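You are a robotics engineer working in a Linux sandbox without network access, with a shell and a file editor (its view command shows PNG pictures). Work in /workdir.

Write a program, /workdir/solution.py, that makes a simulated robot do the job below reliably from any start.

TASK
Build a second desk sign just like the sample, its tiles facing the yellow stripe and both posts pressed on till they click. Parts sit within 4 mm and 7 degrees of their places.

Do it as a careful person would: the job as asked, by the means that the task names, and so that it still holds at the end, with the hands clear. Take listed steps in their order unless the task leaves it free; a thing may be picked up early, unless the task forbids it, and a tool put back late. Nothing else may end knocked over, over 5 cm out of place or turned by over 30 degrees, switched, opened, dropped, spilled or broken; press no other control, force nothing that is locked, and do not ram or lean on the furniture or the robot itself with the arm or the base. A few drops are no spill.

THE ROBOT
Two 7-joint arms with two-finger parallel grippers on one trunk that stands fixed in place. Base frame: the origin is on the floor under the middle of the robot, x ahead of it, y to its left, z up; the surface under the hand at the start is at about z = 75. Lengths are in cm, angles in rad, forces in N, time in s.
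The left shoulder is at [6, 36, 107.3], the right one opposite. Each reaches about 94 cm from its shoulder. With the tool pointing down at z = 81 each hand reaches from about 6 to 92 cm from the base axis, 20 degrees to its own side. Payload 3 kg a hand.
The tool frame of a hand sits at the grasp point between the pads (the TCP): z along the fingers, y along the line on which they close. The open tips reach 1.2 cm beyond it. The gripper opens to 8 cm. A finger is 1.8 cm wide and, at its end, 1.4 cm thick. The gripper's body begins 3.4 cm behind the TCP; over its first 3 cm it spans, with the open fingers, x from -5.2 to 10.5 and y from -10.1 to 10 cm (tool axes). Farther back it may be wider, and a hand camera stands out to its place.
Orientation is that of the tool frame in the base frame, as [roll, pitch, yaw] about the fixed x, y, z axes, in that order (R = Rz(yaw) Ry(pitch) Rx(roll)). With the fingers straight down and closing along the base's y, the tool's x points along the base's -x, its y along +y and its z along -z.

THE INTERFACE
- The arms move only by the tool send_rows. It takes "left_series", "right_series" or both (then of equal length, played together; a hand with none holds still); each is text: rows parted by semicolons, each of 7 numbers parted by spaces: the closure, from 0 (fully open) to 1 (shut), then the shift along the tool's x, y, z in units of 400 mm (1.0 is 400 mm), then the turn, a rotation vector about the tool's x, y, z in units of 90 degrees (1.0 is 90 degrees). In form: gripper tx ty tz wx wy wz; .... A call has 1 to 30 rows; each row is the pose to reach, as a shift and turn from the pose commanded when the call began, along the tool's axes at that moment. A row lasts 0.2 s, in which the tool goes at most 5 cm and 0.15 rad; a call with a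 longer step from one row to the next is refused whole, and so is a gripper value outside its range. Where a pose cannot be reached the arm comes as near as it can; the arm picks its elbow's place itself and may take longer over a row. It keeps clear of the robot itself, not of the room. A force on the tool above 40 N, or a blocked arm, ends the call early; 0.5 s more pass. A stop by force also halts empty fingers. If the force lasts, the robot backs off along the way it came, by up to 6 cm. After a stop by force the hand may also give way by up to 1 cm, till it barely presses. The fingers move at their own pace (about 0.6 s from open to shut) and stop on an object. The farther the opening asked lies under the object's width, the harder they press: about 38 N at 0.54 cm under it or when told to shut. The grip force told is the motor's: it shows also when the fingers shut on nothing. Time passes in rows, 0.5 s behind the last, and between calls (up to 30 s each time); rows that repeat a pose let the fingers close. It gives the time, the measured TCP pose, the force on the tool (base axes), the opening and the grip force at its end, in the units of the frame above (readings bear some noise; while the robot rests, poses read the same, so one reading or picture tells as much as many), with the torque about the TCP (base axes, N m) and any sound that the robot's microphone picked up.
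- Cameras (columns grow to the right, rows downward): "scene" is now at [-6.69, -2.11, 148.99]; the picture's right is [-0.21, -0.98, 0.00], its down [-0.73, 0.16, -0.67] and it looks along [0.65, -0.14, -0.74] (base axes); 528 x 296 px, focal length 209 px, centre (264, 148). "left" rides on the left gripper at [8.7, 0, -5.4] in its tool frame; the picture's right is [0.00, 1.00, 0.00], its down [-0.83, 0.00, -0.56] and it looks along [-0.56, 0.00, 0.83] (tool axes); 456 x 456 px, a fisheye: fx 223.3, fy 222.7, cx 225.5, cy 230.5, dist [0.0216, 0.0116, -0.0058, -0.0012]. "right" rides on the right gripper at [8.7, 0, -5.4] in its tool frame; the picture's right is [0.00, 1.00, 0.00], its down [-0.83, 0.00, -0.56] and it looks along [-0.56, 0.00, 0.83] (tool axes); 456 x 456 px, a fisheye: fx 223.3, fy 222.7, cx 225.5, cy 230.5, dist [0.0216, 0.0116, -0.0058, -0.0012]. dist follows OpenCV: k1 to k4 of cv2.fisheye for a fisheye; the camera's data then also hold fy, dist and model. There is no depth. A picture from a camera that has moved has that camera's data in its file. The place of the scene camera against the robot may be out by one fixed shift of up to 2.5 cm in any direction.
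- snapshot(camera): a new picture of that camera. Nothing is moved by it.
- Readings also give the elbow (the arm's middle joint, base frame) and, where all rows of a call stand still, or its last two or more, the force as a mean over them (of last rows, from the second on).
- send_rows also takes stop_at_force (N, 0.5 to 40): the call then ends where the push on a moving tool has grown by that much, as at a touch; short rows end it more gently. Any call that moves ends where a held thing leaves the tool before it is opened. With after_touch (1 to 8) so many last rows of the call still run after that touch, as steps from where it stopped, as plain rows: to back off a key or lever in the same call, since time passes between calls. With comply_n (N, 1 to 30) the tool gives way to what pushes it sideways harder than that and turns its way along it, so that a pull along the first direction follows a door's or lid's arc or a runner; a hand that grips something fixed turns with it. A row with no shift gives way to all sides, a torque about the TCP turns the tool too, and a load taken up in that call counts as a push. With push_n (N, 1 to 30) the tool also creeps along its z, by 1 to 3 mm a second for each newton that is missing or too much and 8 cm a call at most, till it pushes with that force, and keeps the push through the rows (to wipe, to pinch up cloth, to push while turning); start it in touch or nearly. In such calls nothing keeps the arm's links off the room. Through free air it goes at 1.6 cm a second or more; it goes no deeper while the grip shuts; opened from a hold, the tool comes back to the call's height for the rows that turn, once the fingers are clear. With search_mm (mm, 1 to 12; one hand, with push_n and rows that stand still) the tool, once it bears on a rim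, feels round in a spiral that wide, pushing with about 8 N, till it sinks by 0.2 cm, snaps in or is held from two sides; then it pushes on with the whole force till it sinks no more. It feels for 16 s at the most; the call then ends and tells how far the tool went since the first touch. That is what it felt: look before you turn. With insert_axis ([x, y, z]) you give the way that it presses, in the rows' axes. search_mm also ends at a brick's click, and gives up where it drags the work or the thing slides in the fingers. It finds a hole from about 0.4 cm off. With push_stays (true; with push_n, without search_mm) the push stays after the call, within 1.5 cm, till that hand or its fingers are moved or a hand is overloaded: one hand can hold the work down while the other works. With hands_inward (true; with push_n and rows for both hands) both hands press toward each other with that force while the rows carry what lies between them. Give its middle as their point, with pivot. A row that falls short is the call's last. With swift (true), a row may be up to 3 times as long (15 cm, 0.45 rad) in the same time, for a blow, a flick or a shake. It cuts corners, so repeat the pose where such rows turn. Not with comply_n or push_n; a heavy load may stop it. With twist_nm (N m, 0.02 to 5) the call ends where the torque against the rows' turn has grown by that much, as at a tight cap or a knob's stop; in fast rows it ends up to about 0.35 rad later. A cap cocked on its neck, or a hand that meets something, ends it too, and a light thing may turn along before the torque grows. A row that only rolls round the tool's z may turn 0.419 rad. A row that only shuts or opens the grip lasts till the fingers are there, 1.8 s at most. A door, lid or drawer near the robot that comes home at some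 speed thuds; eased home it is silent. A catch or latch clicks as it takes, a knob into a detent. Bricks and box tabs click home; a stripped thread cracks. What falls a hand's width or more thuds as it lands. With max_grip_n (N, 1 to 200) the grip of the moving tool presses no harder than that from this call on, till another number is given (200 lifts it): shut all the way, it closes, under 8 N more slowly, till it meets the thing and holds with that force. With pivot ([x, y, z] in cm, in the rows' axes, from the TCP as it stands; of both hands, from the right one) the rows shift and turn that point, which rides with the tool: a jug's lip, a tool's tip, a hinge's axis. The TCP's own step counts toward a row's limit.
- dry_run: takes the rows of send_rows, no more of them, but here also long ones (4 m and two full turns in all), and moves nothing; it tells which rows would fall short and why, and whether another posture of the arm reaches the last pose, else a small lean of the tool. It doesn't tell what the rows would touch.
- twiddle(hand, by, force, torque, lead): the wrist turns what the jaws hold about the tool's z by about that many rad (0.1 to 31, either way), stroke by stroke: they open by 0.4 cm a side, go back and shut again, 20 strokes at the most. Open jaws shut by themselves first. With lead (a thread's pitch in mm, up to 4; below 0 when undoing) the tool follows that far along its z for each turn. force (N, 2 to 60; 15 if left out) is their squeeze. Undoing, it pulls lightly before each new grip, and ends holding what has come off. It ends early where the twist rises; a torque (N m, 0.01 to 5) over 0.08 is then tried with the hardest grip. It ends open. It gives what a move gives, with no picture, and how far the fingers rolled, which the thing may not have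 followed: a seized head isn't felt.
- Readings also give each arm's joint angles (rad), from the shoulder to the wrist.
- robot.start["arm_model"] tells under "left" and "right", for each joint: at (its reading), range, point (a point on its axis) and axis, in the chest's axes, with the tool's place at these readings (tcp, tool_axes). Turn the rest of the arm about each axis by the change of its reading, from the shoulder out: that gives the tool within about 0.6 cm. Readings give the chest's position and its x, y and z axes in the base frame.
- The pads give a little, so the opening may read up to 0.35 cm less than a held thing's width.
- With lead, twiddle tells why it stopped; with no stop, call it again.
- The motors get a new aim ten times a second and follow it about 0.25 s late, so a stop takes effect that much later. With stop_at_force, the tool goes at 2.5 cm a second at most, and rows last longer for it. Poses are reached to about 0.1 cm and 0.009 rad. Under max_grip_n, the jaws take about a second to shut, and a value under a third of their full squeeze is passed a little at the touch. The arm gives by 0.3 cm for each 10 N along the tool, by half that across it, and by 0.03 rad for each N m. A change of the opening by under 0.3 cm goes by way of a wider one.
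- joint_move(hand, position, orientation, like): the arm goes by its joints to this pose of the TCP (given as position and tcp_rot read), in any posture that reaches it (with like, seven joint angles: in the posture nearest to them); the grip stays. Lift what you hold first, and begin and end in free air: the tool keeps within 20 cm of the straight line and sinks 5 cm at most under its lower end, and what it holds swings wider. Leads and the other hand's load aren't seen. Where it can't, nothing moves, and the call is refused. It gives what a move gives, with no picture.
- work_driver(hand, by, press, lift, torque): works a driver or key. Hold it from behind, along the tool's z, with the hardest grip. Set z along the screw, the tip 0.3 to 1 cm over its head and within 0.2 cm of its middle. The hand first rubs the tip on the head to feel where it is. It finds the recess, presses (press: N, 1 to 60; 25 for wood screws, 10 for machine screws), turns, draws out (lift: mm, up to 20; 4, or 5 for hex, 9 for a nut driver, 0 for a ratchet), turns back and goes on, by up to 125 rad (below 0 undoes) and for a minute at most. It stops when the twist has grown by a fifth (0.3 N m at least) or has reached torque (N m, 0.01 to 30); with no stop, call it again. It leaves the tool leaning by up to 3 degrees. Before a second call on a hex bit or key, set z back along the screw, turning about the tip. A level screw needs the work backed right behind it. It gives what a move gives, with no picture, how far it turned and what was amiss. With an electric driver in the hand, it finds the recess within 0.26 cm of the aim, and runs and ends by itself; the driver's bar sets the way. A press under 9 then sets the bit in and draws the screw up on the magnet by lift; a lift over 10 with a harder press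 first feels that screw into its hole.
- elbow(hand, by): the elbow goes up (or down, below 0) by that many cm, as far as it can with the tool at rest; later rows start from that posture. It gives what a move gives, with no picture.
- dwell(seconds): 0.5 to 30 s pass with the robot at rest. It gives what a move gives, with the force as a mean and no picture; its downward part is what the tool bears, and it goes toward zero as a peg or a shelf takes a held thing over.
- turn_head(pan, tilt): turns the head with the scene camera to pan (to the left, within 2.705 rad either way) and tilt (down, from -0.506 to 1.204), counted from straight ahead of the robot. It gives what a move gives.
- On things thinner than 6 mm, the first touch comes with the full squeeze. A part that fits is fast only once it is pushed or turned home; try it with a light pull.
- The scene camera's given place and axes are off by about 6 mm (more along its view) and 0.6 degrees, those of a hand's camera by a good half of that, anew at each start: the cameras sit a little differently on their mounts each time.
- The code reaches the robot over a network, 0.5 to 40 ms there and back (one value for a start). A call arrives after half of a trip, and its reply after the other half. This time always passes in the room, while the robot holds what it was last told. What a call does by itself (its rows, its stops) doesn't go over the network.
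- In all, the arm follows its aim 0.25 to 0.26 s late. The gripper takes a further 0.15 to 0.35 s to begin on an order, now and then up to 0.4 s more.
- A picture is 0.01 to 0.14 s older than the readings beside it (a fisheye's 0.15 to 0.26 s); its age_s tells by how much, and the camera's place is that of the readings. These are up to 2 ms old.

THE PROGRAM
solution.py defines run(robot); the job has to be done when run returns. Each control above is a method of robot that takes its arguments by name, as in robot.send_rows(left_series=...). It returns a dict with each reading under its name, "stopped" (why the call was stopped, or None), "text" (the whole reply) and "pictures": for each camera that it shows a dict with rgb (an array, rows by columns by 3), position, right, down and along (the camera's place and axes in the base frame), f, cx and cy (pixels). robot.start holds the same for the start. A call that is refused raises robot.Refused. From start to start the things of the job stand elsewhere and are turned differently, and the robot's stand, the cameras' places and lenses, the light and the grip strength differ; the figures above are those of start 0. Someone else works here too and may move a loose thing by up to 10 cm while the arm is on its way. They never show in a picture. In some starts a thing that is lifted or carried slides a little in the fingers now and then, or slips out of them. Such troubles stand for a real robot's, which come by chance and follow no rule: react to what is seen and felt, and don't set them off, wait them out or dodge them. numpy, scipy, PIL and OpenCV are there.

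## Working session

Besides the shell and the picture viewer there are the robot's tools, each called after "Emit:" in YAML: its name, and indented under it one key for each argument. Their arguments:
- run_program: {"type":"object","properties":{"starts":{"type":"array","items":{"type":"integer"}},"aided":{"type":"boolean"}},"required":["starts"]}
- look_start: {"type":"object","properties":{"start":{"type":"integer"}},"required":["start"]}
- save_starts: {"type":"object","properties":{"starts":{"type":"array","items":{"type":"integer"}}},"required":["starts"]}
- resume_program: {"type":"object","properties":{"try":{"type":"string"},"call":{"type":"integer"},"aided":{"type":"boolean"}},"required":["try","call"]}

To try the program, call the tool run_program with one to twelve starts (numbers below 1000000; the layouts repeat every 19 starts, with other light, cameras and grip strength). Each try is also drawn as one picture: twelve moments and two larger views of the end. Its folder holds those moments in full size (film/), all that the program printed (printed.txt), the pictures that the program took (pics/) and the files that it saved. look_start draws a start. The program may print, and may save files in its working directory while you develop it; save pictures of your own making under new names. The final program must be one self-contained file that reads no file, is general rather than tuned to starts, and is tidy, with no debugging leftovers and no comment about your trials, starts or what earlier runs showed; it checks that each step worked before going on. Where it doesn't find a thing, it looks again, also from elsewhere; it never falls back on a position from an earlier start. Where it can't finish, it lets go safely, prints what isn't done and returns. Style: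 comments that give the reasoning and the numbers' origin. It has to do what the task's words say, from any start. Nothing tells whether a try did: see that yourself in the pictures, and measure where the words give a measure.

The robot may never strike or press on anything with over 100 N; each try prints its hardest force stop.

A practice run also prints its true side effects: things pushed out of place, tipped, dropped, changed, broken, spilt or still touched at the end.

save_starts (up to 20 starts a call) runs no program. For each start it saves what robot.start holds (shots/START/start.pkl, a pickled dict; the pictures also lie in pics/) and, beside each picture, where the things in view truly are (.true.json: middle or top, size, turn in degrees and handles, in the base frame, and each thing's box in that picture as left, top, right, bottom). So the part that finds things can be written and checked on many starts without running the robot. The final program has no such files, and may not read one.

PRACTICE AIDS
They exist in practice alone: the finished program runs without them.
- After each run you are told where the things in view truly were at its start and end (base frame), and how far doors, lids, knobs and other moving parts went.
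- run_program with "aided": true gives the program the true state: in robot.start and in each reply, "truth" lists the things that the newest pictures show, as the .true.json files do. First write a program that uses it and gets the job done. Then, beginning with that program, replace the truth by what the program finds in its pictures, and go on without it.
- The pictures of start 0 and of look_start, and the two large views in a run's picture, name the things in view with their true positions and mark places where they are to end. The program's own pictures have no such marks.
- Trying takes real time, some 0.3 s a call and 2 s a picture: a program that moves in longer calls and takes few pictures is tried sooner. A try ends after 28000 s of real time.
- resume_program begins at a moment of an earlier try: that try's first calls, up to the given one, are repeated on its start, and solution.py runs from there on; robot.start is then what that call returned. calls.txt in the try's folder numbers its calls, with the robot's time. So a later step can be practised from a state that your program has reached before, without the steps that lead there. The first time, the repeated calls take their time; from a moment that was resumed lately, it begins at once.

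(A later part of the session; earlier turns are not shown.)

Emit:
run_program:
  starts: [22,23,24,25,26,27,28,29]
  aided: true

```text
start 22: the program ran to its end; ended at 253 s after 161 calls; force stops 0; side effects: none; picture: runs/011_start22/film.png
truly, at the start (base frame, cm): sign foot middle [65.5, -5.7, 76.5], turned -94.0 degrees; number eight tile middle [53.3, 29.3, 79.0], turned -91.0 degrees; number two tile middle [53.0, 16.1, 79.0], turned -91.0 degrees; arrow tile middle [61.7, 29.2, 79.0], turned -91.0 degrees; number four tile middle [61.5, 22.6, 79.0], turned -91.0 degrees; top rail middle [42.3, -6.4, 75.8], turned 81.0 degrees; sign post middle [51.3, 2.8, 77.7], turned 59.0 degrees; sign post middle [58.4, -37.3, 77.7], turned 135.0 degrees; number three tile middle [53.1, 22.7, 79.0], turned -91.0 degrees; number six tile middle [61.4, 16.0, 79.0], turned -91.0 degrees; front right aerial middle [82.0, 35.3, 82.0], turned to -16.2 degrees (shut 0.0, open -75.0); tile holder middle [57.3, 22.7, 76.1], turned -91.0 degrees; post holder middle [51.6, -26.5, 76.0], turned -91.0 degrees; network plug middle [82.6, 42.9, 77.9], turned -99.0 degrees; right aerial middle [90.8, 31.2, 82.4], turned to -5.1 degrees (shut 0.0, open -75.0); sticky note middle [89.0, 46.5, 81.4], turned -88.0 degrees
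truly, at the end (base frame, cm): sign foot middle [65.5, -5.7, 76.5], turned -94.0 degrees; number eight tile middle [53.3, 29.1, 79.0], turned -91.0 degrees; number two tile middle [53.0, 16.2, 79.0], turned -91.0 degrees; arrow tile middle [61.7, 29.1, 79.0], turned -91.0 degrees; number four tile middle [61.5, 22.5, 79.0], turned -91.0 degrees; top rail middle [42.2, -6.5, 75.8], turned 81.0 degrees; sign post middle [51.3, 2.7, 77.7], turned 59.0 degrees; sign post middle [58.4, -37.3, 77.7], turned 135.0 degrees; post holder middle [51.6, -26.5, 76.0], turned -91.0 degrees; number six tile middle [61.4, 15.9, 79.0], turned -91.0 degrees; number three tile middle [53.1, 22.8, 79.0], turned -92.0 degrees; tape end middle [72.7, -17.1, 75.6], slid to 0.0 (shut 0.0, open 9.0); tile holder middle [57.4, 22.7, 76.1], turned -91.0 degrees; tape dispenser middle [76.2, -1.3, 77.6], turned -90.0 degrees; empty tape core middle [77.2, -1.7, 78.7], turned 100.0 degrees; tape spindle middle [77.2, -1.3, 78.7], turned 90.0 degrees
truly, parts that move: front right aerial turns from 0 (shut) to -75 (open) degrees: -16.2 at the start, -16.2 to -16.2 on the way, -16.2 at the end; right aerial turns from 0 (shut) to -75 (open) degrees: -5.1 at the start, -5.1 to -5.1 on the way, -5.1 at the end; stapler arm turns from 0 (shut) to 9 (open) degrees: -0 at the start, -0 to -0 on the way, -0 at the end; tape end slides from 0 (shut) to 90 (open) mm: 0 at the start, 0 to 0 on the way, 0 at the end

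start 23: the program ran to its end; ended at 247 s after 159 calls; force stops 0; side effects: none; picture: runs/011_start23/film.png
truly, at the start (base frame, cm): sign foot middle [57.8, 0.6, 76.5], turned 155.0 degrees; number eight tile middle [59.0, 38.2, 79.0], turned -87.0 degrees; number two tile middle [59.7, 25.1, 79.0], turned -87.0 degrees; arrow tile middle [67.4, 38.7, 79.0], turned -87.0 degrees; number four tile middle [67.7, 32.1, 79.0], turned -87.0 degrees; top rail middle [68.5, -27.7, 76.8], turned 81.0 degrees; sign post middle [72.7, 1.2, 77.7], turned 113.0 degrees; sign post middle [48.7, -19.3, 78.9], turned 125.0 degrees; post holder middle [59.5, -19.9, 76.0], turned -86.0 degrees; clear tape roll middle [80.1, -7.2, 75.6], turned -90.0 degrees; number three tile middle [59.3, 31.7, 79.0], turned -87.0 degrees; sample sign middle [85.0, -27.8, 80.2], turned -81.0 degrees; empty tape core middle [82.2, 8.4, 78.7], turned 100.0 degrees; tape spindle middle [82.2, 8.7, 78.7], turned 90.0 degrees; tape dispenser middle [81.2, 8.7, 77.6], turned -90.0 degrees; tile holder middle [63.5, 31.9, 76.1], turned -87.0 degrees
truly, at the end (base frame, cm): sign foot middle [57.8, 0.6, 76.5], turned 155.0 degrees; number eight tile middle [59.3, 38.6, 79.0], turned -87.0 degrees; number two tile middle [59.6, 25.1, 79.0], turned -88.0 degrees; arrow tile middle [67.4, 38.5, 79.0], turned -87.0 degrees; number four tile middle [67.8, 31.8, 79.0], turned -87.0 degrees; top rail middle [68.5, -27.7, 76.8], turned 81.0 degrees; sign post middle [72.6, 1.2, 77.7], turned 112.0 degrees; sign post middle [48.5, -19.4, 78.9], turned 126.0 degrees; post holder middle [59.5, -19.9, 76.0], turned -86.0 degrees; sample sign middle [85.0, -27.8, 80.2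], turned -81.0 degrees; clear tape roll middle [80.1, -7.2, 75.6], turned -90.0 degrees; tile holder middle [63.5, 31.9, 76.1], turned -87.0 degrees; empty tape core middle [82.2, 8.4, 78.7], turned 100.0 degrees; tape spindle middle [82.2, 8.7, 78.7], turned 90.0 degrees; tape dispenser middle [81.2, 8.7, 77.6], turned -90.0 degrees; number six tile middle [68.0, 25.5, 79.0], turned -87.0 degrees
truly, parts that move: stapler arm turns from 0 (shut) to 9 (open) degrees: -0 at the start, -0 to -0 on the way, -0 at the end; front right aerial turns from 0 (shut) to -75 (open) degrees: -16.2 at the start, -16.2 to -16.2 on the way, -16.2 at the end; right aerial turns from 0 (shut) to -75 (open) degrees: -5.1 at the start, -5.1 to -5.1 on the way, -5.1 at the end; tape end slides from 0 (shut) to 90 (open) mm: 0 at the start, 0 to 0 on the way, 0 at the end

start 24: the program ran to its end; ended at 261 s after 161 calls; force stops 0; side effects: none; picture: runs/011_start24/film.png
truly, at the start (base frame, cm): sign foot middle [59.6, 5.0, 76.5], turned -101.0 degrees; number eight tile middle [56.0, 44.4, 79.0], turned -94.0 degrees; number two tile middle [55.2, 31.2, 79.0], turned -94.0 degrees; arrow tile middle [64.4, 43.9, 79.0], turned -94.0 degrees; number four tile middle [64.0, 37.3, 79.0], turned -94.0 degrees; top rail middle [55.9, -24.9, 76.6], turned 54.0 degrees; sign post middle [65.5, -11.2, 78.9], turned 161.0 degrees; sign post middle [51.5, 17.7, 77.7], turned 176.0 degrees; post holder middle [59.5, -14.6, 76.0], turned -90.0 degrees; number three tile middle [55.6, 37.8, 79.0], turned -94.0 degrees; number six tile middle [63.6, 30.7, 79.0], turned -94.0 degrees; tile holder middle [59.8, 37.6, 76.1], turned -94.0 degrees; sample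 sign middle [83.0, -19.7, 80.2], turned -117.0 degrees; clear tape roll middle [80.1, -2.2, 75.6], turned -90.0 degrees; empty tape core middle [82.2, 13.4, 78.7], turned 100.0 degrees; tape spindle middle [82.2, 13.7, 78.7], turned 90.0 degrees
truly, at the end (base frame, cm): sign foot middle [59.6, 5.0, 76.5], turned -101.0 degrees; number eight tile middle [55.9, 44.0, 79.0], turned -93.0 degrees; number two tile middle [55.2, 31.4, 79.0], turned -92.0 degrees; arrow tile middle [64.3, 43.9, 79.0], turned -93.0 degrees; number four tile middle [63.9, 37.6, 79.0], turned -93.0 degrees; top rail middle [55.9, -25.1, 76.6], turned 54.0 degrees; sign post middle [65.5, -11.2, 78.9], turned 161.0 degrees; sign post middle [51.4, 17.7, 77.7], turned 177.0 degrees; post holder middle [59.5, -14.6, 76.0], turned -90.0 degrees; number three tile middle [55.5, 37.8, 79.0], turned -93.0 degrees; sample sign middle [83.0, -19.7, 80.2], turned -117.0 degrees; tile holder middle [59.7, 37.6, 76.1], turned -93.0 degrees; number six tile middle [63.5, 30.8, 79.0], turned -93.0 degrees; clear tape roll middle [80.1, -2.2, 75.6], turned -90.0 degrees; stapler arm middle [53.1, -60.0, 79.1], turned to -0.0 degrees (shut 0.0, open 9.0); stapler middle [53.0, -60.0, 76.6], turned -20.0 degrees
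truly, parts that move: stapler arm turns from 0 (shut) to 9 (open) degrees: -0 at the start, -0 to -0 on the way, -0 at the end; front right aerial turns from 0 (shut) to -75 (open) degrees: -16.2 at the start, -16.2 to -16.2 on the way, -16.2 at the end; right aerial turns from 0 (shut) to -75 (open) degrees: -5.1 at the start, -5.1 to -5.1 on the way, -5.1 at the end; tape end slides from 0 (shut) to 90 (open) mm: 0 at the start, 0 to 0 on the way, 0 at the end

start 25: the program ran to its end; ended at 256 s after 161 calls; force stops 0; side effects: none; picture: runs/011_start25/film.png
truly, at the start (base frame, cm): sign foot middle [41.2, 8.0, 76.5], turned 102.0 degrees; number eight tile middle [51.3, 29.4, 79.0], turned -88.0 degrees; number two tile middle [51.7, 16.2, 79.0], turned -88.0 degrees; arrow tile middle [59.7, 29.6, 79.0], turned -88.0 degrees; number four tile middle [59.9, 23.0, 79.0], turned -88.0 degrees; top rail middle [54.3, -21.1, 75.8], turned 0.0 degrees; sign post middle [61.1, -24.8, 78.9], turned 136.0 degrees; sign post middle [44.8, -26.5, 78.9], turned -55.0 degrees; number three tile middle [51.5, 22.8, 79.0], turned -88.0 degrees; tile holder middle [55.7, 22.9, 76.1], turned -88.0 degrees; clear tape roll middle [75.1, -17.2, 75.6], turned -90.0 degrees; empty tape core middle [77.2, -1.6, 78.7], turned 100.0 degrees; tape spindle middle [77.2, -1.3, 78.7], turned 90.0 degrees; number six tile middle [60.1, 16.4, 79.0], turned -88.0 degrees; tape dispenser middle [76.2, -1.3, 77.6], turned -90.0 degrees; sample sign middle [72.8, -34.1, 80.2], turned -98.0 degrees
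truly, at the end (base frame, cm): sign foot middle [41.2, 8.0, 76.5], turned 102.0 degrees; number eight tile middle [51.3, 29.2, 79.0], turned -88.0 degrees; number two tile middle [51.7, 16.2, 79.0], turned -88.0 degrees; arrow tile middle [59.6, 29.3, 79.0], turned -88.0 degrees; number four tile middle [59.9, 23.0, 79.0], turned -88.0 degrees; top rail middle [54.4, -21.1, 75.8], turned 0.0 degrees; sign post middle [61.1, -25.0, 78.9], turned 137.0 degrees; sign post middle [44.6, -26.7, 78.9], turned -55.0 degrees; post holder middle [53.5, -30.1, 76.0], turned -90.0 degrees; sample sign middle [72.8, -34.1, 80.2], turned -98.0 degrees; clear tape roll middle [75.1, -17.2, 75.6], turned -90.0 degrees; number three tile middle [51.5, 22.7, 79.0], turned -88.0 degrees; empty tape core middle [77.2, -1.6, 78.7], turned 100.0 degrees; tape spindle middle [77.2, -1.3, 78.7], turned 90.0 degrees; tape dispenser middle [76.2, -1.3, 77.6], turned -90.0 degrees; tile holder middle [55.7, 22.9, 76.1], turned -88.0 degrees
truly, parts that move: front right aerial turns from 0 (shut) to -75 (open) degrees: -16.2 at the start, -16.2 to -16.2 on the way, -16.2 at the end; right aerial turns from 0 (shut) to -75 (open) degrees: -5.1 at the start, -5.1 to -5.1 on the way, -5.1 at the end; rear right aerial turns from 0 (shut) to 75 (open) degrees: 8.5 at the start, 8.5 to 8.5 on the way, 8.5 at the end; stapler arm turns from 0 (shut) to 9 (open) degrees: -0 at the start, -0 to -0 on the way, -0 at the end; tape end slides from 0 (shut) to 90 (open) mm: 0 at the start, 0 to 0 on the way, 0 at the end

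start 26: the program ran to its end; ended at 251 s after 159 calls; force stops 0; side effects: none; picture: runs/011_start26/film.png
truly, at the start (base frame, cm): sign foot middle [71.8, -0.3, 76.5], turned 87.0 degrees; number eight tile middle [68.6, 38.1, 79.0], turned -89.0 degrees; number two tile middle [68.9, 24.9, 79.0], turned -89.0 degrees; arrow tile middle [77.0, 38.3, 79.0], turned -89.0 degrees; number four tile middle [77.2, 31.7, 79.0], turned -89.0 degrees; top rail middle [81.9, -13.6, 76.1], turned 92.0 degrees; sign post middle [62.0, -2.1, 77.7], turned -27.0 degrees; sign post middle [69.2, -30.2, 77.7], turned 152.0 degrees; post holder middle [68.5, -20.0, 76.0], turned -90.0 degrees; number three tile middle [68.8, 31.5, 79.0], turned -89.0 degrees; clear tape roll middle [90.1, -7.2, 75.6], turned -90.0 degrees; sample sign middle [91.1, -24.8, 80.2], turned -81.0 degrees; empty tape core middle [92.2, 8.4, 78.7], turned 100.0 degrees; tile holder middle [73.0, 31.6, 76.1], turned -89.0 degrees; tape dispenser middle [91.2, 8.7, 77.6], turned -90.0 degrees; number six tile middle [77.3, 25.1, 79.0], turned -89.0 degrees
truly, at the end (base frame, cm): sign foot middle [71.8, -0.3, 76.5], turned 87.0 degrees; number eight tile middle [68.6, 38.2, 79.0], turned -89.0 degrees; number two tile middle [68.9, 25.0, 79.0], turned -89.0 degrees; arrow tile middle [77.0, 38.2, 79.0], turned -89.0 degrees; number four tile middle [77.2, 31.5, 79.0], turned -89.0 degrees; top rail middle [81.9, -13.6, 76.1], turned 92.0 degrees; sign post middle [62.0, -2.1, 77.7], turned -27.0 degrees; sign post middle [69.3, -30.2, 77.7], turned 151.0 degrees; clear tape roll middle [90.1, -7.2, 75.6], turned -90.0 degrees; sample sign middle [91.1, -24.8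, 80.2], turned -81.0 degrees; post holder middle [68.5, -20.0, 76.0], turned -90.0 degrees; empty tape core middle [92.2, 8.4, 78.7], turned 100.0 degrees; tape spindle middle [92.2, 8.7, 78.7], turned 90.0 degrees; tape dispenser middle [91.2, 8.7, 77.6], turned -90.0 degrees; cable flap middle [116.0, -5.0, 76.7], turned to 27.0 degrees (shut 0.0, open 100.0); number six tile middle [77.3, 25.1, 79.0], turned -89.0 degrees
truly, parts that move: stapler arm turns from 0 (shut) to 9 (open) degrees: -0 at the start, -0 to -0 on the way, -0 at the end; front right aerial turns from 0 (shut) to -75 (open) degrees: -16.2 at the start, -16.2 to -16.2 on the way, -16.2 at the end; right aerial turns from 0 (shut) to -75 (open) degrees: -5.1 at the start, -5.1 to -5.1 on the way, -5.1 at the end; tape end slides from 0 (shut) to 90 (open) mm: 0 at the start, 0 to 0 on the way, 0 at the end; cable flap turns from 0 (shut) to 100 (open) degrees: 27 at the start, 27 to 27 on the way, 27 at the end

start 27: the program ran to its end; ended at 260 s after 164 calls; force stops 0; side effects: none; picture: runs/011_start27/film.png
truly, at the start (base frame, cm): sign foot middle [78.9, -8.3, 76.5], turned -50.0 degrees; number eight tile middle [74.9, 30.5, 79.0], turned -89.0 degrees; number two tile middle [75.0, 17.3, 79.0], turned -89.0 degrees; arrow tile middle [83.3, 30.6, 79.0], turned -89.0 degrees; number four tile middle [83.3, 24.0, 79.0], turned -89.0 degrees; top rail middle [74.3, -21.3, 76.1], turned 5.0 degrees; sign post middle [59.6, -14.2, 77.7], turned -60.0 degrees; sign post middle [61.7, -0.5, 77.7], turned -91.0 degrees; number three tile middle [74.9, 23.9, 79.0], turned -89.0 degrees; post holder middle [72.0, -30.2, 76.0], turned -87.0 degrees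; tile holder middle [79.1, 23.9, 76.1], turned -89.0 degrees; number six tile middle [83.4, 17.4, 79.0], turned -89.0 degrees
truly, at the end (base frame, cm): sign foot middle [78.9, -8.3, 76.5], turned -50.0 degrees; number eight tile middle [74.8, 30.6, 79.0], turned -90.0 degrees; number two tile middle [75.0, 17.2, 79.0], turned -89.0 degrees; arrow tile middle [83.2, 30.5, 79.0], turned -89.0 degrees; number four tile middle [83.3, 23.7, 79.0], turned -90.0 degrees; top rail middle [74.3, -21.3, 76.1], turned 5.0 degrees; sign post middle [59.7, -14.2, 77.7], turned -59.0 degrees; sign post middle [61.7, -0.4, 77.7], turned -91.0 degrees; post holder middle [72.0, -30.2, 76.0], turned -87.0 degrees; clear tape roll middle [95.1, -17.2, 75.6], turned -90.0 degrees; sample sign middle [97.9, -33.7, 80.2], turned -69.0 degrees; empty tape core middle [97.2, -1.7, 78.7], turned 100.0 degrees; tape spindle middle [97.2, -1.3, 78.7], turned 90.0 degrees; tape dispenser middle [96.2, -1.3, 77.6], turned -90.0 degrees; number six tile middle [83.4, 17.4, 79.0], turned -89.0 degrees
truly, parts that move: front right aerial turns from 0 (shut) to -75 (open) degrees: -16.2 at the start, -16.2 to -16.2 on the way, -16.2 at the end; right aerial turns from 0 (shut) to -75 (open) degrees: -5.1 at the start, -5.1 to -5.1 on the way, -5.1 at the end; tape end slides from 0 (shut) to 90 (open) mm: 0 at the start, 0 to 0 on the way, 0 at the end; pairing button slides from 0 (shut) to 2 (open) mm: -0 at the start, -0 to -0 on the way, -0 at the end; cable flap turns from 0 (shut) to 100 (open) degrees: 27 at the start, 27 to 27 on the way, 27 at the end

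start 28: the program ran to its end; ended at 253 s after 161 calls; force stops 0; side effects: none; picture: runs/011_start28/film.png
truly, at the start (base frame, cm): sign foot middle [57.0, 5.4, 76.5], turned -100.0 degrees; number eight tile middle [60.6, 40.2, 79.0], turned -88.0 degrees; number two tile middle [61.0, 27.0, 79.0], turned -88.0 degrees; arrow tile middle [69.0, 40.5, 79.0], turned -88.0 degrees; number four tile middle [69.2, 33.9, 79.0], turned -88.0 degrees; top rail middle [64.9, -20.7, 77.0], turned 65.0 degrees; sign post middle [74.3, 12.2, 77.7], turned -161.0 degrees; sign post middle [49.6, -12.2, 77.7], turned -68.0 degrees; number three tile middle [60.8, 33.6, 79.0], turned -88.0 degrees; tile holder middle [65.0, 33.8, 76.1], turned -88.0 degrees; number six tile middle [69.4, 27.3, 79.0], turned -88.0 degrees; post holder middle [65.6, -19.8, 76.0], turned -93.0 degrees
truly, at the end (base frame, cm): sign foot middle [57.0, 5.4, 76.5], turned -100.0 degrees; number eight tile middle [60.4, 40.2, 79.0], turned -88.0 degrees; number two tile middle [60.8, 26.8, 79.0], turned -89.0 degrees; arrow tile middle [68.9, 40.5, 79.0], turned -89.0 degrees; number four tile middle [69.0, 33.8, 79.0], turned -87.0 degrees; top rail middle [64.9, -20.6, 77.0], turned 66.0 degrees; sign post middle [74.3, 12.2, 77.7], turned -161.0 degrees; sign post middle [49.4, -12.4, 77.7], turned -68.0 degrees; post holder middle [65.6, -19.8, 76.0], turned -93.0 degrees; sample sign middle [89.7, -23.1, 80.2], turned -53.0 degrees; clear tape roll middle [85.1, -7.2, 75.6], turned -90.0 degrees; number three tile middle [60.6, 33.6, 79.0], turned -88.0 degrees; tile holder middle [64.8, 33.7, 76.1], turned -88.0 degrees; empty tape core middle [87.2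, 8.4, 78.7], turned 100.0 degrees; tape spindle middle [87.2, 8.7, 78.7], turned 90.0 degrees; tape dispenser middle [86.2, 8.7, 77.6], turned -90.0 degrees
truly, parts that move: stapler arm turns from 0 (shut) to 9 (open) degrees: -0 at the start, -0 to -0 on the way, -0 at the end; front right aerial turns from 0 (shut) to -75 (open) degrees: -16.2 at the start, -16.2 to -16.2 on the way, -16.2 at the end; right aerial turns from 0 (shut) to -75 (open) degrees: -5.1 at the start, -5.1 to -5.1 on the way, -5.1 at the end; tape end slides from 0 (shut) to 90 (open) mm: 0 at the start, 0 to 0 on the way, 0 at the end

start 29: the program ran to its end; ended at 237 s after 148 calls; force stops 0; side effects: none; picture: runs/011_start29/film.png
truly, at the start (base frame, cm): sign foot middle [79.6, 6.1, 76.5], turned -136.0 degrees; number eight tile middle [69.8, 38.7, 79.0], turned -79.0 degrees; number two tile middle [72.4, 25.7, 79.0], turned -79.0 degrees; arrow tile middle [78.0, 40.3, 79.0], turned -79.0 degrees; number four tile middle [79.3, 33.8, 79.0], turned -79.0 degrees; top rail middle [66.6, -13.6, 77.0], turned 166.0 degrees; sign post middle [72.0, -31.8, 77.7], turned 68.0 degrees; sign post middle [88.3, -12.9, 77.7], turned 24.0 degrees; number three tile middle [71.1, 32.2, 79.0], turned -79.0 degrees; post holder middle [71.7, -15.2, 76.0], turned -90.0 degrees; number six tile middle [80.6, 27.4, 79.0], turned -79.0 degrees; tile holder middle [75.2, 33.0, 76.1], turned -79.0 degrees
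truly, at the end (base frame, cm): sign foot middle [79.6, 6.1, 76.5], turned -136.0 degrees; number eight tile middle [69.7, 38.7, 79.0], turned -79.0 degrees; number two tile middle [72.4, 25.6, 79.0], turned -79.0 degrees; arrow tile middle [78.0, 40.5, 79.0], turned -79.0 degrees; number four tile middle [79.2, 33.8, 79.0], turned -79.0 degrees; top rail middle [66.6, -13.6, 77.0], turned 166.0 degrees; sign post middle [72.0, -31.8, 77.7], turned 69.0 degrees; sign post middle [88.3, -12.9, 77.7], turned 24.0 degrees; post holder middle [71.7, -15.2, 76.0], turned -90.0 degrees; clear tape roll middle [95.1, -7.2, 75.6], turned -90.0 degrees; sample sign middle [97.3, -28.6, 80.2], turned -124.0 degrees; number three tile middle [71.0, 32.2, 79.0], turned -79.0 degrees; empty tape core middle [97.2, 8.3, 78.7], turned 100.0 degrees; tape dispenser middle [96.2, 8.7, 77.6], turned -90.0 degrees; tape spindle middle [97.2, 8.7, 78.7], turned 90.0 degrees; tile holder middle [75.1, 33.0, 76.1], turned -79.0 degrees
truly, parts that move: stapler arm turns from 0 (shut) to 9 (open) degrees: -0 at the start, -0 to -0 on the way, -0 at the end; front right aerial turns from 0 (shut) to -75 (open) degrees: -16.2 at the start, -16.2 to -16.2 on the way, -16.2 at the end; tape end slides from 0 (shut) to 90 (open) mm: 0 at the start, 0 to 0 on the way, 0 at the end; right aerial turns from 0 (shut) to -75 (open) degrees: -5.1 at the start, -5.1 to -5.1 on the way, -5.1 at the end; cable flap turns from 0 (shut) to 100 (open) degrees: 27 at the start, 27 to 27 on the way, 27 at the end
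```

```bash
cd /workdir; python3 dev/events.py runs/011_* | cut -c1-260
```

```text
runs/011_start22 
runs/011_start23 
runs/011_start24 
runs/011_start25 
runs/011_start26 
runs/011_start27 
runs/011_start28 
runs/011_start29 
```

Emit:
run_program:
  starts: [30,31,32,33,34,35,36,37,38]
  aided: true

```text
start 30: the program ran to its end; ended at 271 s after 174 calls; force stops 0; side effects: none; picture: runs/012_start30/film.png
truly, at the start (base frame, cm): sign foot middle [56.8, -0.3, 76.5], turned 108.0 degrees; number eight tile middle [58.5, 31.1, 79.0], turned -86.0 degrees; number two tile middle [59.4, 17.9, 79.0], turned -86.0 degrees; arrow tile middle [66.8, 31.7, 79.0], turned -86.0 degrees; number four tile middle [67.3, 25.1, 79.0], turned -86.0 degrees; top rail middle [66.3, -11.7, 76.5], turned 91.0 degrees; sign post middle [70.8, -11.5, 77.7], turned -151.0 degrees; sign post middle [59.0, -16.6, 77.7], turned -127.0 degrees; number three tile middle [58.9, 24.5, 79.0], turned -86.0 degrees; post holder middle [58.5, -25.0, 76.0], turned -90.0 degrees; tile holder middle [63.1, 24.8, 76.1], turned -86.0 degrees; clear tape roll middle [80.1, -12.2, 75.6], turned -90.0 degrees; number six tile middle [67.7, 18.5, 79.0], turned -86.0 degrees; empty tape core middle [82.2, 3.4, 78.7], turned 100.0 degrees; tape spindle middle [82.2, 3.7, 78.7], turned 90.0 degrees; tape dispenser middle [81.2, 3.7, 77.6], turned -90.0 degrees
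truly, at the end (base frame, cm): sign foot middle [56.8, -0.3, 76.5], turned 108.0 degrees; number eight tile middle [58.4, 30.9, 79.0], turned -86.0 degrees; number two tile middle [59.3, 17.8, 79.0], turned -86.0 degrees; arrow tile middle [66.8, 31.6, 79.0], turned -86.0 degrees; number four tile middle [67.3, 25.1, 79.0], turned -86.0 degrees; top rail middle [66.3, -11.7, 76.5], turned 91.0 degrees; sign post middle [71.2, -11.4, 77.7], turned -150.0 degrees; sign post middle [59.3, -16.5, 77.7], turned -127.0 degrees; clear tape roll middle [80.1, -12.2, 75.6], turned -90.0 degrees; post holder middle [58.5, -25.0, 76.0], turned -90.0 degrees; empty tape core middle [82.2, 3.4, 78.7], turned 100.0 degrees; tape spindle middle [82.2, 3.7, 78.7], turned 90.0 degrees; tape dispenser middle [81.2, 3.7, 77.6], turned -90.0 degrees; sample sign middle [79.7, -35.4, 80.2], turned -81.0 degrees; number six tile middle [67.7, 18.5, 79.0], turned -86.0 degrees; number three tile middle [58.9, 24.5, 79.0], turned -86.0 degrees
truly, parts that move: stapler arm turns from 0 (shut) to 9 (open) degrees: -0 at the start, -0 to -0 on the way, -0 at the end; front right aerial turns from 0 (shut) to -75 (open) degrees: -16.2 at the start, -16.2 to -16.2 on the way, -16.2 at the end; right aerial turns from 0 (shut) to -75 (open) degrees: -5.1 at the start, -5.1 to -5.1 on the way, -5.1 at the end; tape end slides from 0 (shut) to 90 (open) mm: 0 at the start, 0 to 0 on the way, 0 at the end

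start 31: the program ran to its end; ended at 254 s after 161 calls; force stops 0; side effects: none; picture: runs/012_start31/film.png
truly, at the start (base frame, cm): sign foot middle [60.7, -17.8, 76.5], turned -23.0 degrees; number eight tile middle [59.0, 22.1, 79.0], turned -79.0 degrees; number two tile middle [61.4, 9.1, 79.0], turned -79.0 degrees; arrow tile middle [67.2, 23.6, 79.0], turned -79.0 degrees; number four tile middle [68.4, 17.1, 79.0], turned -79.0 degrees; top rail middle [64.4, -38.0, 77.0], turned 59.0 degrees; sign post middle [75.8, -25.5, 77.7], turned 62.0 degrees; sign post middle [64.8, -5.8, 77.7], turned 120.0 degrees; number three tile middle [60.2, 15.6, 79.0], turned -79.0 degrees; post holder middle [61.4, -34.8, 76.0], turned -87.0 degrees; tile holder middle [64.3, 16.4, 76.1], turned -79.0 degrees; number six tile middle [69.6, 10.6, 79.0], turned -79.0 degrees; clear tape roll middle [85.1, -22.2, 75.6], turned -90.0 degrees
truly, at the end (base frame, cm): sign foot middle [60.7, -17.8, 76.5], turned -23.0 degrees; number eight tile middle [58.9, 21.9, 79.0], turned -78.0 degrees; number two tile middle [61.4, 9.1, 79.0], turned -79.0 degrees; arrow tile middle [67.1, 23.5, 79.0], turned -79.0 degrees; number four tile middle [68.4, 17.1, 79.0], turned -79.0 degrees; top rail middle [64.4, -38.0, 77.0], turned 59.0 degrees; sign post middle [75.8, -25.5, 77.7], turned 62.0 degrees; sign post middle [64.8, -5.6, 77.7], turned 120.0 degrees; post holder middle [61.4, -34.8, 76.0], turned -87.0 degrees; sample sign middle [82.8, -45.7, 80.2], turned -105.0 degrees; clear tape roll middle [85.1, -22.2, 75.6], turned -90.0 degrees; number three tile middle [60.1, 15.6, 79.0], turned -79.0 degrees; empty tape core middle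 [87.2, -6.7, 78.7], turned 100.0 degrees; tape spindle middle [87.2, -6.3, 78.7], turned 90.0 degrees; tape dispenser middle [86.2, -6.3, 77.6], turned -90.0 degrees; tile holder middle [64.2, 16.4, 76.1], turned -79.0 degrees
truly, parts that move: front right aerial turns from 0 (shut) to -75 (open) degrees: -16.2 at the start, -16.2 to -16.2 on the way, -16.2 at the end; right aerial turns from 0 (shut) to -75 (open) degrees: -5.1 at the start, -5.1 to -5.1 on the way, -5.1 at the end; tape end slides from 0 (shut) to 90 (open) mm: 0 at the start, 0 to 0 on the way, 0 at the end; stapler arm turns from 0 (shut) to 9 (open) degrees: -0 at the start, -0 to -0 on the way, -0 at the end; cable flap turns from 0 (shut) to 100 (open) degrees: 27 at the start, 27 to 27 on the way, 27 at the end

start 32: the program ran to its end; ended at 255 s after 159 calls; force stops 0; side effects: none; picture: runs/012_start32/film.png
truly, at the start (base frame, cm): sign foot middle [53.8, 4.7, 76.5], turned 103.0 degrees; number eight tile middle [60.6, 36.5, 79.0], turned -74.0 degrees; number two tile middle [64.3, 23.9, 79.0], turned -74.0 degrees; arrow tile middle [68.7, 38.9, 79.0], turned -74.0 degrees; number four tile middle [70.5, 32.5, 79.0], turned -74.0 degrees; top rail middle [77.3, -19.6, 75.8], turned 99.0 degrees; sign post middle [71.4, -4.6, 77.7], turned 118.0 degrees; sign post middle [67.6, -6.3, 77.7], turned -117.0 degrees; number three tile middle [62.4, 30.2, 79.0], turned -74.0 degrees; tile holder middle [66.5, 31.4, 76.1], turned -74.0 degrees; number six tile middle [72.3, 26.2, 79.0], turned -74.0 degrees; post holder middle [63.5, -20.0, 76.0], turned -90.0 degrees
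truly, at the end (base frame, cm): sign foot middle [53.8, 4.7, 76.5], turned 103.0 degrees; number eight tile middle [60.6, 36.6, 79.0], turned -74.0 degrees; number two tile middle [64.3, 24.0, 79.0], turned -74.0 degrees; arrow tile middle [68.6, 38.8, 79.0], turned -74.0 degrees; number four tile middle [70.4, 32.5, 79.0], turned -74.0 degrees; top rail middle [77.3, -19.6, 75.8], turned 99.0 degrees; sign post middle [71.4, -4.5, 77.7], turned 119.0 degrees; sign post middle [67.6, -6.3, 77.7], turned -116.0 degrees; sample sign middle [86.6, -24.7, 80.2], turned -90.0 degrees; clear tape roll middle [85.1, -7.2, 75.6], turned -90.0 degrees; post holder middle [63.5, -20.0, 76.0], turned -90.0 degrees; empty tape core middle [87.2, 8.3, 78.7], turned 100.0 degrees; tape spindle middle [87.2, 8.7, 78.7], turned 90.0 degrees; tape dispenser middle [86.2, 8.7, 77.6], turned -90.0 degrees; number three tile middle [62.4, 30.2, 79.0], turned -74.0 degrees; cable flap middle [111.0, -5.0, 76.7], turned to 27.0 degrees (shut 0.0, open 100.0)
truly, parts that move: stapler arm turns from 0 (shut) to 9 (open) degrees: -0 at the start, -0 to -0 on the way, -0 at the end; front right aerial turns from 0 (shut) to -75 (open) degrees: -16.2 at the start, -16.2 to -16.2 on the way, -16.2 at the end; right aerial turns from 0 (shut) to -75 (open) degrees: -5.1 at the start, -5.1 to -5.1 on the way, -5.1 at the end; tape end slides from 0 (shut) to 90 (open) mm: 0 at the start, 0 to 0 on the way, 0 at the end; pairing button slides from 0 (shut) to 2 (open) mm: -0 at the start, -0 to -0 on the way, -0 at the end; cable flap turns from 0 (shut) to 100 (open) degrees: 27 at the start, 27 to 27 on the way, 27 at the end

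start 33: the program ran to its end; ended at 219 s after 146 calls; force stops 0; side effects: none; picture: runs/012_start33/film.png
truly, at the start (base frame, cm): sign foot middle [61.3, 1.2, 76.5], turned 160.0 degrees; number eight tile middle [58.3, 32.3, 79.0], turned -97.0 degrees; number two tile middle [56.7, 19.2, 79.0], turned -97.0 degrees; arrow tile middle [66.7, 31.3, 79.0], turned -97.0 degrees; number four tile middle [65.9, 24.8, 79.0], turned -97.0 degrees; top rail middle [67.5, -23.6, 76.1], turned 76.0 degrees; sign post middle [44.7, -10.2, 77.7], turned -54.0 degrees; sign post middle [53.2, -36.0, 77.7], turned -164.0 degrees; post holder middle [53.5, -22.7, 76.0], turned -91.0 degrees; number three tile middle [57.5, 25.8, 79.0], turned -97.0 degrees; number six tile middle [65.1, 18.2, 79.0], turned -97.0 degrees; tile holder middle [61.7, 25.3, 76.1], turned -97.0 degrees; clear tape roll middle [80.1, -12.2, 75.6], turned -90.0 degrees; empty tape core middle [82.2, 3.3, 78.7], turned 100.0 degrees; tape spindle middle [82.2, 3.7, 78.7], turned 90.0 degrees; tape dispenser middle [81.2, 3.7, 77.6], turned -90.0 degrees
truly, at the end (base frame, cm): sign foot middle [61.3, 1.2, 76.5], turned 160.0 degrees; number eight tile middle [58.2, 32.2, 79.0], turned -96.0 degrees; number two tile middle [56.6, 19.0, 79.0], turned -96.0 degrees; arrow tile middle [66.5, 31.5, 79.0], turned -97.0 degrees; number four tile middle [65.8, 24.7, 79.0], turned -96.0 degrees; top rail middle [67.5, -23.6, 76.1], turned 76.0 degrees; sign post middle [44.7, -10.2, 77.7], turned -53.0 degrees; sign post middle [60.3, -3.5, 76.1], turned -175.0 degrees; post holder middle [53.5, -22.7, 76.0], turned -91.0 degrees; tape end middle [77.7, -12.1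, 75.6], slid to 0.0 (shut 0.0, open 9.0); clear tape roll middle [80.1, -12.2, 75.6], turned -90.0 degrees; number six tile middle [65.0, 18.3, 79.0], turned -97.0 degrees; empty tape core middle [82.2, 3.3, 78.7], turned 100.0 degrees; tape dispenser middle [81.2, 3.7, 77.6], turned -90.0 degrees; tape spindle middle [82.2, 3.7, 78.7], turned 90.0 degrees; number three tile middle [57.4, 25.8, 79.0], turned -97.0 degrees
truly, parts that move: stapler arm turns from 0 (shut) to 9 (open) degrees: -0 at the start, -0 to -0 on the way, -0 at the end; front right aerial turns from 0 (shut) to -75 (open) degrees: -16.2 at the start, -16.2 to -16.2 on the way, -16.2 at the end; right aerial turns from 0 (shut) to -75 (open) degrees: -5.1 at the start, -5.1 to -5.1 on the way, -5.1 at the end; tape end slides from 0 (shut) to 90 (open) mm: 0 at the start, 0 to 0 on the way, 0 at the end

start 34: the program ran to its end; ended at 271 s after 174 calls; force stops 0; side effects: none; picture: runs/012_start34/film.png
truly, at the start (base frame, cm): sign foot middle [57.5, -10.9, 76.5], turned 86.0 degrees; number eight tile middle [49.5, 29.5, 79.0], turned -85.0 degrees; number two tile middle [50.8, 16.4, 79.0], turned -85.0 degrees; arrow tile middle [57.9, 30.3, 79.0], turned -85.0 degrees; number four tile middle [58.5, 23.7, 79.0], turned -85.0 degrees; top rail middle [66.7, -11.2, 75.8], turned 79.0 degrees; sign post middle [45.7, -14.8, 77.7], turned 166.0 degrees; sign post middle [39.9, 1.9, 77.7], turned 137.0 degrees; number six tile middle [59.1, 17.2, 79.0], turned -85.0 degrees; number three tile middle [50.1, 22.9, 79.0], turned -85.0 degrees; tile holder middle [54.3, 23.3, 76.1], turned -85.0 degrees; front right aerial middle [82.0, 35.3, 82.0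], turned to -16.2 degrees (shut 0.0, open -75.0); post holder middle [53.5, -30.0, 76.0], turned -90.0 degrees; right aerial middle [90.8, 31.2, 82.4], turned to -5.1 degrees (shut 0.0, open -75.0); clear tape roll middle [75.1, -17.2, 75.6], turned -90.0 degrees; network plug middle [82.6, 42.9, 77.9], turned -99.0 degrees
truly, at the end (base frame, cm): sign foot middle [57.5, -10.9, 76.5], turned 86.0 degrees; number two tile middle [50.7, 16.3, 79.0], turned -85.0 degrees; arrow tile middle [57.8, 30.4, 79.0], turned -85.0 degrees; number four tile middle [58.4, 23.8, 79.0], turned -85.0 degrees; top rail middle [66.7, -11.2, 75.8], turned 79.0 degrees; sign post middle [45.6, -14.7, 77.7], turned 166.0 degrees; sign post middle [39.8, 1.8, 77.7], turned 137.0 degrees; clear tape roll middle [75.1, -17.2, 75.6], turned -90.0 degrees; empty tape core middle [77.2, -1.6, 78.7], turned 100.0 degrees; tape spindle middle [77.2, -1.3, 78.7], turned 90.0 degrees; tape dispenser middle [76.2, -1.3, 77.6], turned -90.0 degrees; sample sign middle [76.5, -32.9, 80.2], turned -81.0 degrees; post holder middle [53.5, -30.0, 76.0], turned -90.0 degrees; number six tile middle [59.1, 17.2, 79.0], turned -85.0 degrees; number three tile middle [50.1, 22.9, 79.0], turned -85.0 degrees; network cable middle [91.1, 6.5, 74.5]
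truly, parts that move: front right aerial turns from 0 (shut) to -75 (open) degrees: -16.2 at the start, -16.2 to -16.2 on the way, -16.2 at the end; right aerial turns from 0 (shut) to -75 (open) degrees: -5.1 at the start, -5.1 to -5.1 on the way, -5.1 at the end; stapler arm turns from 0 (shut) to 9 (open) degrees: -0 at the start, -0 to -0 on the way, -0 at the end; rear right aerial turns from 0 (shut) to 75 (open) degrees: 8.5 at the start, 8.5 to 8.5 on the way, 8.5 at the end; tape end slides from 0 (shut) to 90 (open) mm: 0 at the start, 0 to 0 on the way, 0 at the end

start 35: the program ran to its end; ended at 121 s after 84 calls; force stops 0; side effects: none; picture: runs/012_start35/film.png
truly, at the start (base frame, cm): sign foot middle [50.3, -10.3, 76.5], turned -12.0 degrees; number eight tile middle [51.1, 35.6, 79.0], turned -98.0 degrees; number two tile middle [49.3, 22.5, 79.0], turned -98.0 degrees; arrow tile middle [59.4, 34.5, 79.0], turned -98.0 degrees; number four tile middle [58.5, 27.9, 79.0], turned -98.0 degrees; top rail middle [56.1, -27.7, 77.8], turned -4.0 degrees; sign post middle [62.5, 4.0, 77.7], turned -54.0 degrees; sign post middle [61.7, -24.4, 78.9], turned 43.0 degrees; number three tile middle [50.2, 29.1, 79.0], turned -98.0 degrees; number six tile middle [57.6, 21.4, 79.0], turned -98.0 degrees; tile holder middle [54.4, 28.5, 76.1], turned -98.0 degrees; post holder middle [56.2, -24.9, 76.0], turned -94.0 degrees; clear tape roll middle [75.1, -12.2, 75.6], turned -90.0 degrees; front right aerial middle [82.0, 40.3, 82.0], turned to -16.2 degrees (shut 0.0, open -75.0); sample sign middle [76.2, -28.8, 80.2], turned -77.0 degrees; empty tape core middle [77.2, 3.4, 78.7], turned 100.0 degrees
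truly, at the end (base frame, cm): sign foot middle [50.3, -10.3, 76.5], turned -12.0 degrees; number eight tile middle [51.9, 16.9, 76.1], turned -162.0 degrees; number two tile middle [49.3, 22.4, 79.0], turned -98.0 degrees; arrow tile middle [59.4, 34.5, 79.0], turned -98.0 degrees; number four tile middle [58.5, 28.0, 79.0], turned -98.0 degrees; top rail middle [56.1, -27.7, 77.8], turned -4.0 degrees; sign post middle [62.5, 4.0, 77.7], turned -54.0 degrees; sign post middle [61.7, -24.4, 78.9], turned 43.0 degrees; number three tile middle [50.2, 29.1, 79.0], turned -98.0 degrees; tile holder middle [54.3, 28.5, 76.1], turned -98.0 degrees; number six tile middle [57.6, 21.4, 79.0], turned -98.0 degrees; front right aerial middle [82.0, 40.3, 82.0], turned to -16.2 degrees (shut 0.0, open -75.0); tape dispenser middle [76.2, 3.7, 77.6], turned -90.0 degrees; post holder middle [56.2, -24.9, 76.0], turned -94.0 degrees; tape spindle middle [77.2, 3.7, 78.7], turned 90.0 degrees; empty tape core middle [77.2, 3.4, 78.7], turned 100.0 degrees
truly, parts that move: front right aerial turns from 0 (shut) to -75 (open) degrees: -16.2 at the start, -16.2 to -16.2 on the way, -16.2 at the end; stapler arm turns from 0 (shut) to 9 (open) degrees: -0 at the start, -0 to -0 on the way, -0 at the end; right aerial turns from 0 (shut) to -75 (open) degrees: -5.1 at the start, -5.1 to -5.1 on the way, -5.1 at the end; rear right aerial turns from 0 (shut) to 75 (open) degrees: 8.5 at the start, 8.5 to 8.5 on the way, 8.5 at the end; tape end slides from 0 (shut) to 90 (open) mm: 0 at the start, 0 to 0 on the way, 0 at the end

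start 36: the program ran to its end; ended at 244 s after 158 calls; force stops 0; side effects: none; picture: runs/012_start36/film.png
truly, at the start (base frame, cm): sign foot middle [69.8, -4.5, 76.5], turned -127.0 degrees; number eight tile middle [68.3, 29.6, 79.0], turned -104.0 degrees; number two tile middle [65.2, 16.8, 79.0], turned -104.0 degrees; arrow tile middle [76.5, 27.6, 79.0], turned -104.0 degrees; number four tile middle [74.9, 21.2, 79.0], turned -104.0 degrees; top rail middle [65.2, -42.4, 76.5], turned -42.0 degrees; sign post middle [56.2, -24.1, 77.7], turned -87.0 degrees; sign post middle [60.3, -21.9, 75.8], turned 7.0 degrees; post holder middle [66.9, -30.3, 76.0], turned -89.0 degrees; number three tile middle [66.8, 23.2, 79.0], turned -104.0 degrees; number six tile middle [73.4, 14.8, 79.0], turned -104.0 degrees; tile holder middle [70.8, 22.2, 76.1], turned -104.0 degrees; front right aerial middle [97.0, 35.3, 82.0], turned to -16.2 degrees (shut 0.0, open -75.0)
truly, at the end (base frame, cm): sign foot middle [69.8, -4.5, 76.5], turned -127.0 degrees; number eight tile middle [68.2, 29.5, 79.0], turned -104.0 degrees; number two tile middle [65.2, 16.6, 79.0], turned -103.0 degrees; arrow tile middle [76.4, 27.7, 79.0], turned -103.0 degrees; number four tile middle [74.8, 21.3, 79.0], turned -104.0 degrees; top rail middle [65.2, -42.3, 76.5], turned -42.0 degrees; sign post middle [56.1, -24.1, 77.7], turned -88.0 degrees; sign post middle [60.3, -21.9, 75.8], turned 7.0 degrees; post holder middle [66.9, -30.3, 76.0], turned -89.0 degrees; sample sign middle [93.1, -35.0, 80.2], turned -69.0 degrees; stapler arm middle [63.1, -75.0, 79.1], turned to -0.0 degrees (shut 0.0, open 9.0); stapler middle [63.0, -75.0,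 76.6], turned -20.0 degrees; tape end middle [87.7, -17.1, 75.6], slid to 0.0 (shut 0.0, open 9.0); clear tape roll middle [90.1, -17.2, 75.6], turned -90.0 degrees; highlighter middle [79.0, -75.0, 75.9], turned -10.0 degrees; number three tile middle [66.7, 23.2, 79.0], turned -103.0 degrees
truly, parts that move: front right aerial turns from 0 (shut) to -75 (open) degrees: -16.2 at the start, -16.2 to -16.2 on the way, -16.2 at the end; right aerial turns from 0 (shut) to -75 (open) degrees: -5.1 at the start, -5.1 to -5.1 on the way, -5.1 at the end; tape end slides from 0 (shut) to 90 (open) mm: 0 at the start, 0 to 0 on the way, 0 at the end; stapler arm turns from 0 (shut) to 9 (open) degrees: -0 at the start, -0 to -0 on the way, -0 at the end

start 37: the program ran to its end; ended at 271 s after 174 calls; force stops 0; side effects: none; picture: runs/012_start37/film.png
truly, at the start (base frame, cm): sign foot middle [69.8, -4.4, 76.5], turned 76.0 degrees; number eight tile middle [63.2, 28.0, 79.0], turned -86.0 degrees; number two tile middle [64.2, 14.8, 79.0], turned -86.0 degrees; arrow tile middle [71.6, 28.6, 79.0], turned -86.0 degrees; number four tile middle [72.1, 22.0, 79.0], turned -86.0 degrees; top rail middle [65.5, -41.1, 75.8], turned 6.0 degrees; sign post middle [56.4, -2.1, 77.7], turned 87.0 degrees; sign post middle [69.5, -23.6, 78.9], turned -20.0 degrees; post holder middle [60.5, -27.3, 76.0], turned -93.0 degrees; number three tile middle [63.7, 21.4, 79.0], turned -86.0 degrees; tile holder middle [67.9, 21.7, 76.1], turned -86.0 degrees; number six tile middle [72.6, 15.4, 79.0], turned -86.0 degrees; clear tape roll middle [85.1, -17.2, 75.6], turned -90.0 degrees; sample sign middle [83.6, -41.5, 80.2], turned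 -99.0 degrees; empty tape core middle [87.2, -1.7, 78.7], turned 100.0 degrees
truly, at the end (base frame, cm): sign foot middle [69.8, -4.4, 76.5], turned 76.0 degrees; number eight tile middle [63.2, 27.9, 79.0], turned -86.0 degrees; number two tile middle [64.2, 14.9, 79.0], turned -86.0 degrees; arrow tile middle [71.7, 28.0, 79.0], turned -85.0 degrees; number four tile middle [72.1, 22.3, 79.0], turned -86.0 degrees; top rail middle [65.8, -41.2, 75.8], turned 6.0 degrees; sign post middle [56.5, -2.0, 77.7], turned 87.0 degrees; sign post middle [69.8, -23.4, 78.9], turned -19.0 degrees; post holder middle [60.5, -27.3, 76.0], turned -93.0 degrees; sample sign middle [83.6, -41.5, 80.2], turned -99.0 degrees; clear tape roll middle [85.1, -17.2, 75.6], turned -90.0 degrees; stapler arm middle [58.1, -75.1, 79.1], turned to -0.0 degrees (shut 0.0, open 9.0); highlighter middle [74.0, -75.0, 75.9], turned -10.0 degrees; stapler middle [58.0, -75.0, 76.6], turned -20.0 degrees; number three tile middle [63.7, 21.4, 79.0], turned -86.0 degrees; tile holder middle [67.9, 21.7, 76.1], turned -86.0 degrees
truly, parts that move: stapler arm turns from 0 (shut) to 9 (open) degrees: -0 at the start, -0 to -0 on the way, -0 at the end; front right aerial turns from 0 (shut) to -75 (open) degrees: -16.2 at the start, -16.2 to -16.2 on the way, -16.2 at the end; right aerial turns from 0 (shut) to -75 (open) degrees: -5.1 at the start, -5.1 to -5.1 on the way, -5.1 at the end; tape end slides from 0 (shut) to 90 (open) mm: 0 at the start, 0 to 0 on the way, 0 at the end

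start 38: the program ran to its end; ended at 258 s after 171 calls; force stops 0; side effects: none; picture: runs/012_start38/film.png
truly, at the start (base frame, cm): sign foot middle [59.7, -15.8, 76.5], turned -84.0 degrees; number eight tile middle [55.9, 23.5, 79.0], turned -79.0 degrees; number two tile middle [58.4, 10.5, 79.0], turned -79.0 degrees; arrow tile middle [64.2, 25.1, 79.0], turned -79.0 degrees; number four tile middle [65.4, 18.6, 79.0], turned -79.0 degrees; top rail middle [60.6, -40.4, 77.0], turned 144.0 degrees; sign post middle [68.7, -13.1, 77.7], turned -90.0 degrees; sign post middle [51.9, -21.8, 77.7], turned 152.0 degrees; number three tile middle [57.2, 17.0, 79.0], turned -79.0 degrees; tile holder middle [61.3, 17.8, 76.1], turned -79.0 degrees; number six tile middle [66.7, 12.1, 79.0], turned -79.0 degrees; post holder middle [57.3, -35.4, 76.0], turned -94.0 degrees; front right aerial middle [87.0, 30.3, 82.0], turned to -16.2 degrees (shut 0.0, open -75.0); clear tape roll middle [80.1, -22.2, 75.6], turned -90.0 degrees; sample sign middle [81.3, -38.0, 80.2], turned -69.0 degrees; network plug middle [87.6, 37.9, 77.9], turned -99.0 degrees
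truly, at the end (base frame, cm): sign foot middle [59.7, -15.8, 76.5], turned -84.0 degrees; number eight tile middle [55.9, 23.5, 79.0], turned -79.0 degrees; number two tile middle [58.4, 10.4, 79.0], turned -79.0 degrees; arrow tile middle [64.2, 25.0, 79.0], turned -79.0 degrees; number four tile middle [65.3, 18.6, 79.0], turned -79.0 degrees; top rail middle [60.5, -40.5, 77.0], turned 144.0 degrees; sign post middle [68.8, -13.0, 77.7], turned -89.0 degrees; sign post middle [51.7, -21.8, 77.7], turned 152.0 degrees; post holder middle [57.3, -35.4, 76.0], turned -94.0 degrees; sample sign middle [81.3, -38.0, 80.2], turned -69.0 degrees; clear tape roll middle [80.1, -22.2, 75.6], turned -90.0 degrees; number three tile middle [57.2, 17.0, 79.0], turned -79.0 degrees; tile holder middle [61.3, 17.8, 76.1], turned -79.0 degrees; empty tape core middle [82.2, -6.7, 78.7], turned 100.0 degrees; stapler arm middle [53.1, -80.1, 79.1], turned to -0.0 degrees (shut 0.0, open 9.0); tape dispenser middle [81.2, -6.3, 77.6], turned -90.0 degrees
truly, parts that move: front right aerial turns from 0 (shut) to -75 (open) degrees: -16.2 at the start, -16.2 to -16.2 on the way, -16.2 at the end; right aerial turns from 0 (shut) to -75 (open) degrees: -5.1 at the start, -5.1 to -5.1 on the way, -5.1 at the end; tape end slides from 0 (shut) to 90 (open) mm: 0 at the start, 0 to 0 on the way, 0 at the end; pairing button slides from 0 (shut) to 2 (open) mm: -0 at the start, -0 to -0 on the way, -0 at the end; cable flap turns from 0 (shut) to 100 (open) degrees: 27 at the start, 27 to 27 on the way, 27 at the end; stapler arm turns from 0 (shut) to 9 (open) degrees: -0 at the start, -0 to -0 on the way, -0 at the end
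```

```bash
cd /workdir; python3 dev/events.py runs/012_* | cut -c1-260
```

```text
runs/012_start30 
runs/012_start31 
runs/012_start32 
runs/012_start33 ~~~~~^^^^^^^^^^^^^^^^^^^^^^^^^^^^^^^^^^^^^^^^^
  File "solution.py", line 300, in carry
    P(tag,e,h.read('time_s')); st=state[0]; rb.dwell(seconds=1.5); p=h.stance.p.copy(); h.closure=0; state[0]='d
   slide 80.9 hold number two tile [0.06 0.01 3.29 0.4 ] -> [0.01 0.   3.59 0.4 ] z 88.09 op 0.69 [56.6, 19.2, 84.5]
   heard thud 219.4 hold sign post
   slide 219.4 hold sign post [ 0.11 -0.02 -0.19  0.  ] -> [-1.18  0.91 11.92  8.2 ] z 88.02 op 0.0 [60.3, -3.5, 76.1]
runs/012_start34 
runs/012_start35 ~~~~~^^^^^^^^^^^^^^^^^^^^^^^^^^^^^^^^^^^^^^^^^^
  File "solution.py", line 300, in carry
    P(tag,e,h.read('time_s')); st=state[0]; rb.dwell(seconds=1.5); p=h.stance.p.copy(); h.closure=0; state[0]='
   heard thud 120.9 hold number eight tile
   slide 120.9 hold number eight tile [0.13 0.03 1.51 0.  ] -> [-11.91  -0.76  11.96   7.9 ] z 88.04 op 0.0 [51.9, 16.9, 76.1]
runs/012_start36 
runs/012_start37 
runs/012_start38 
```

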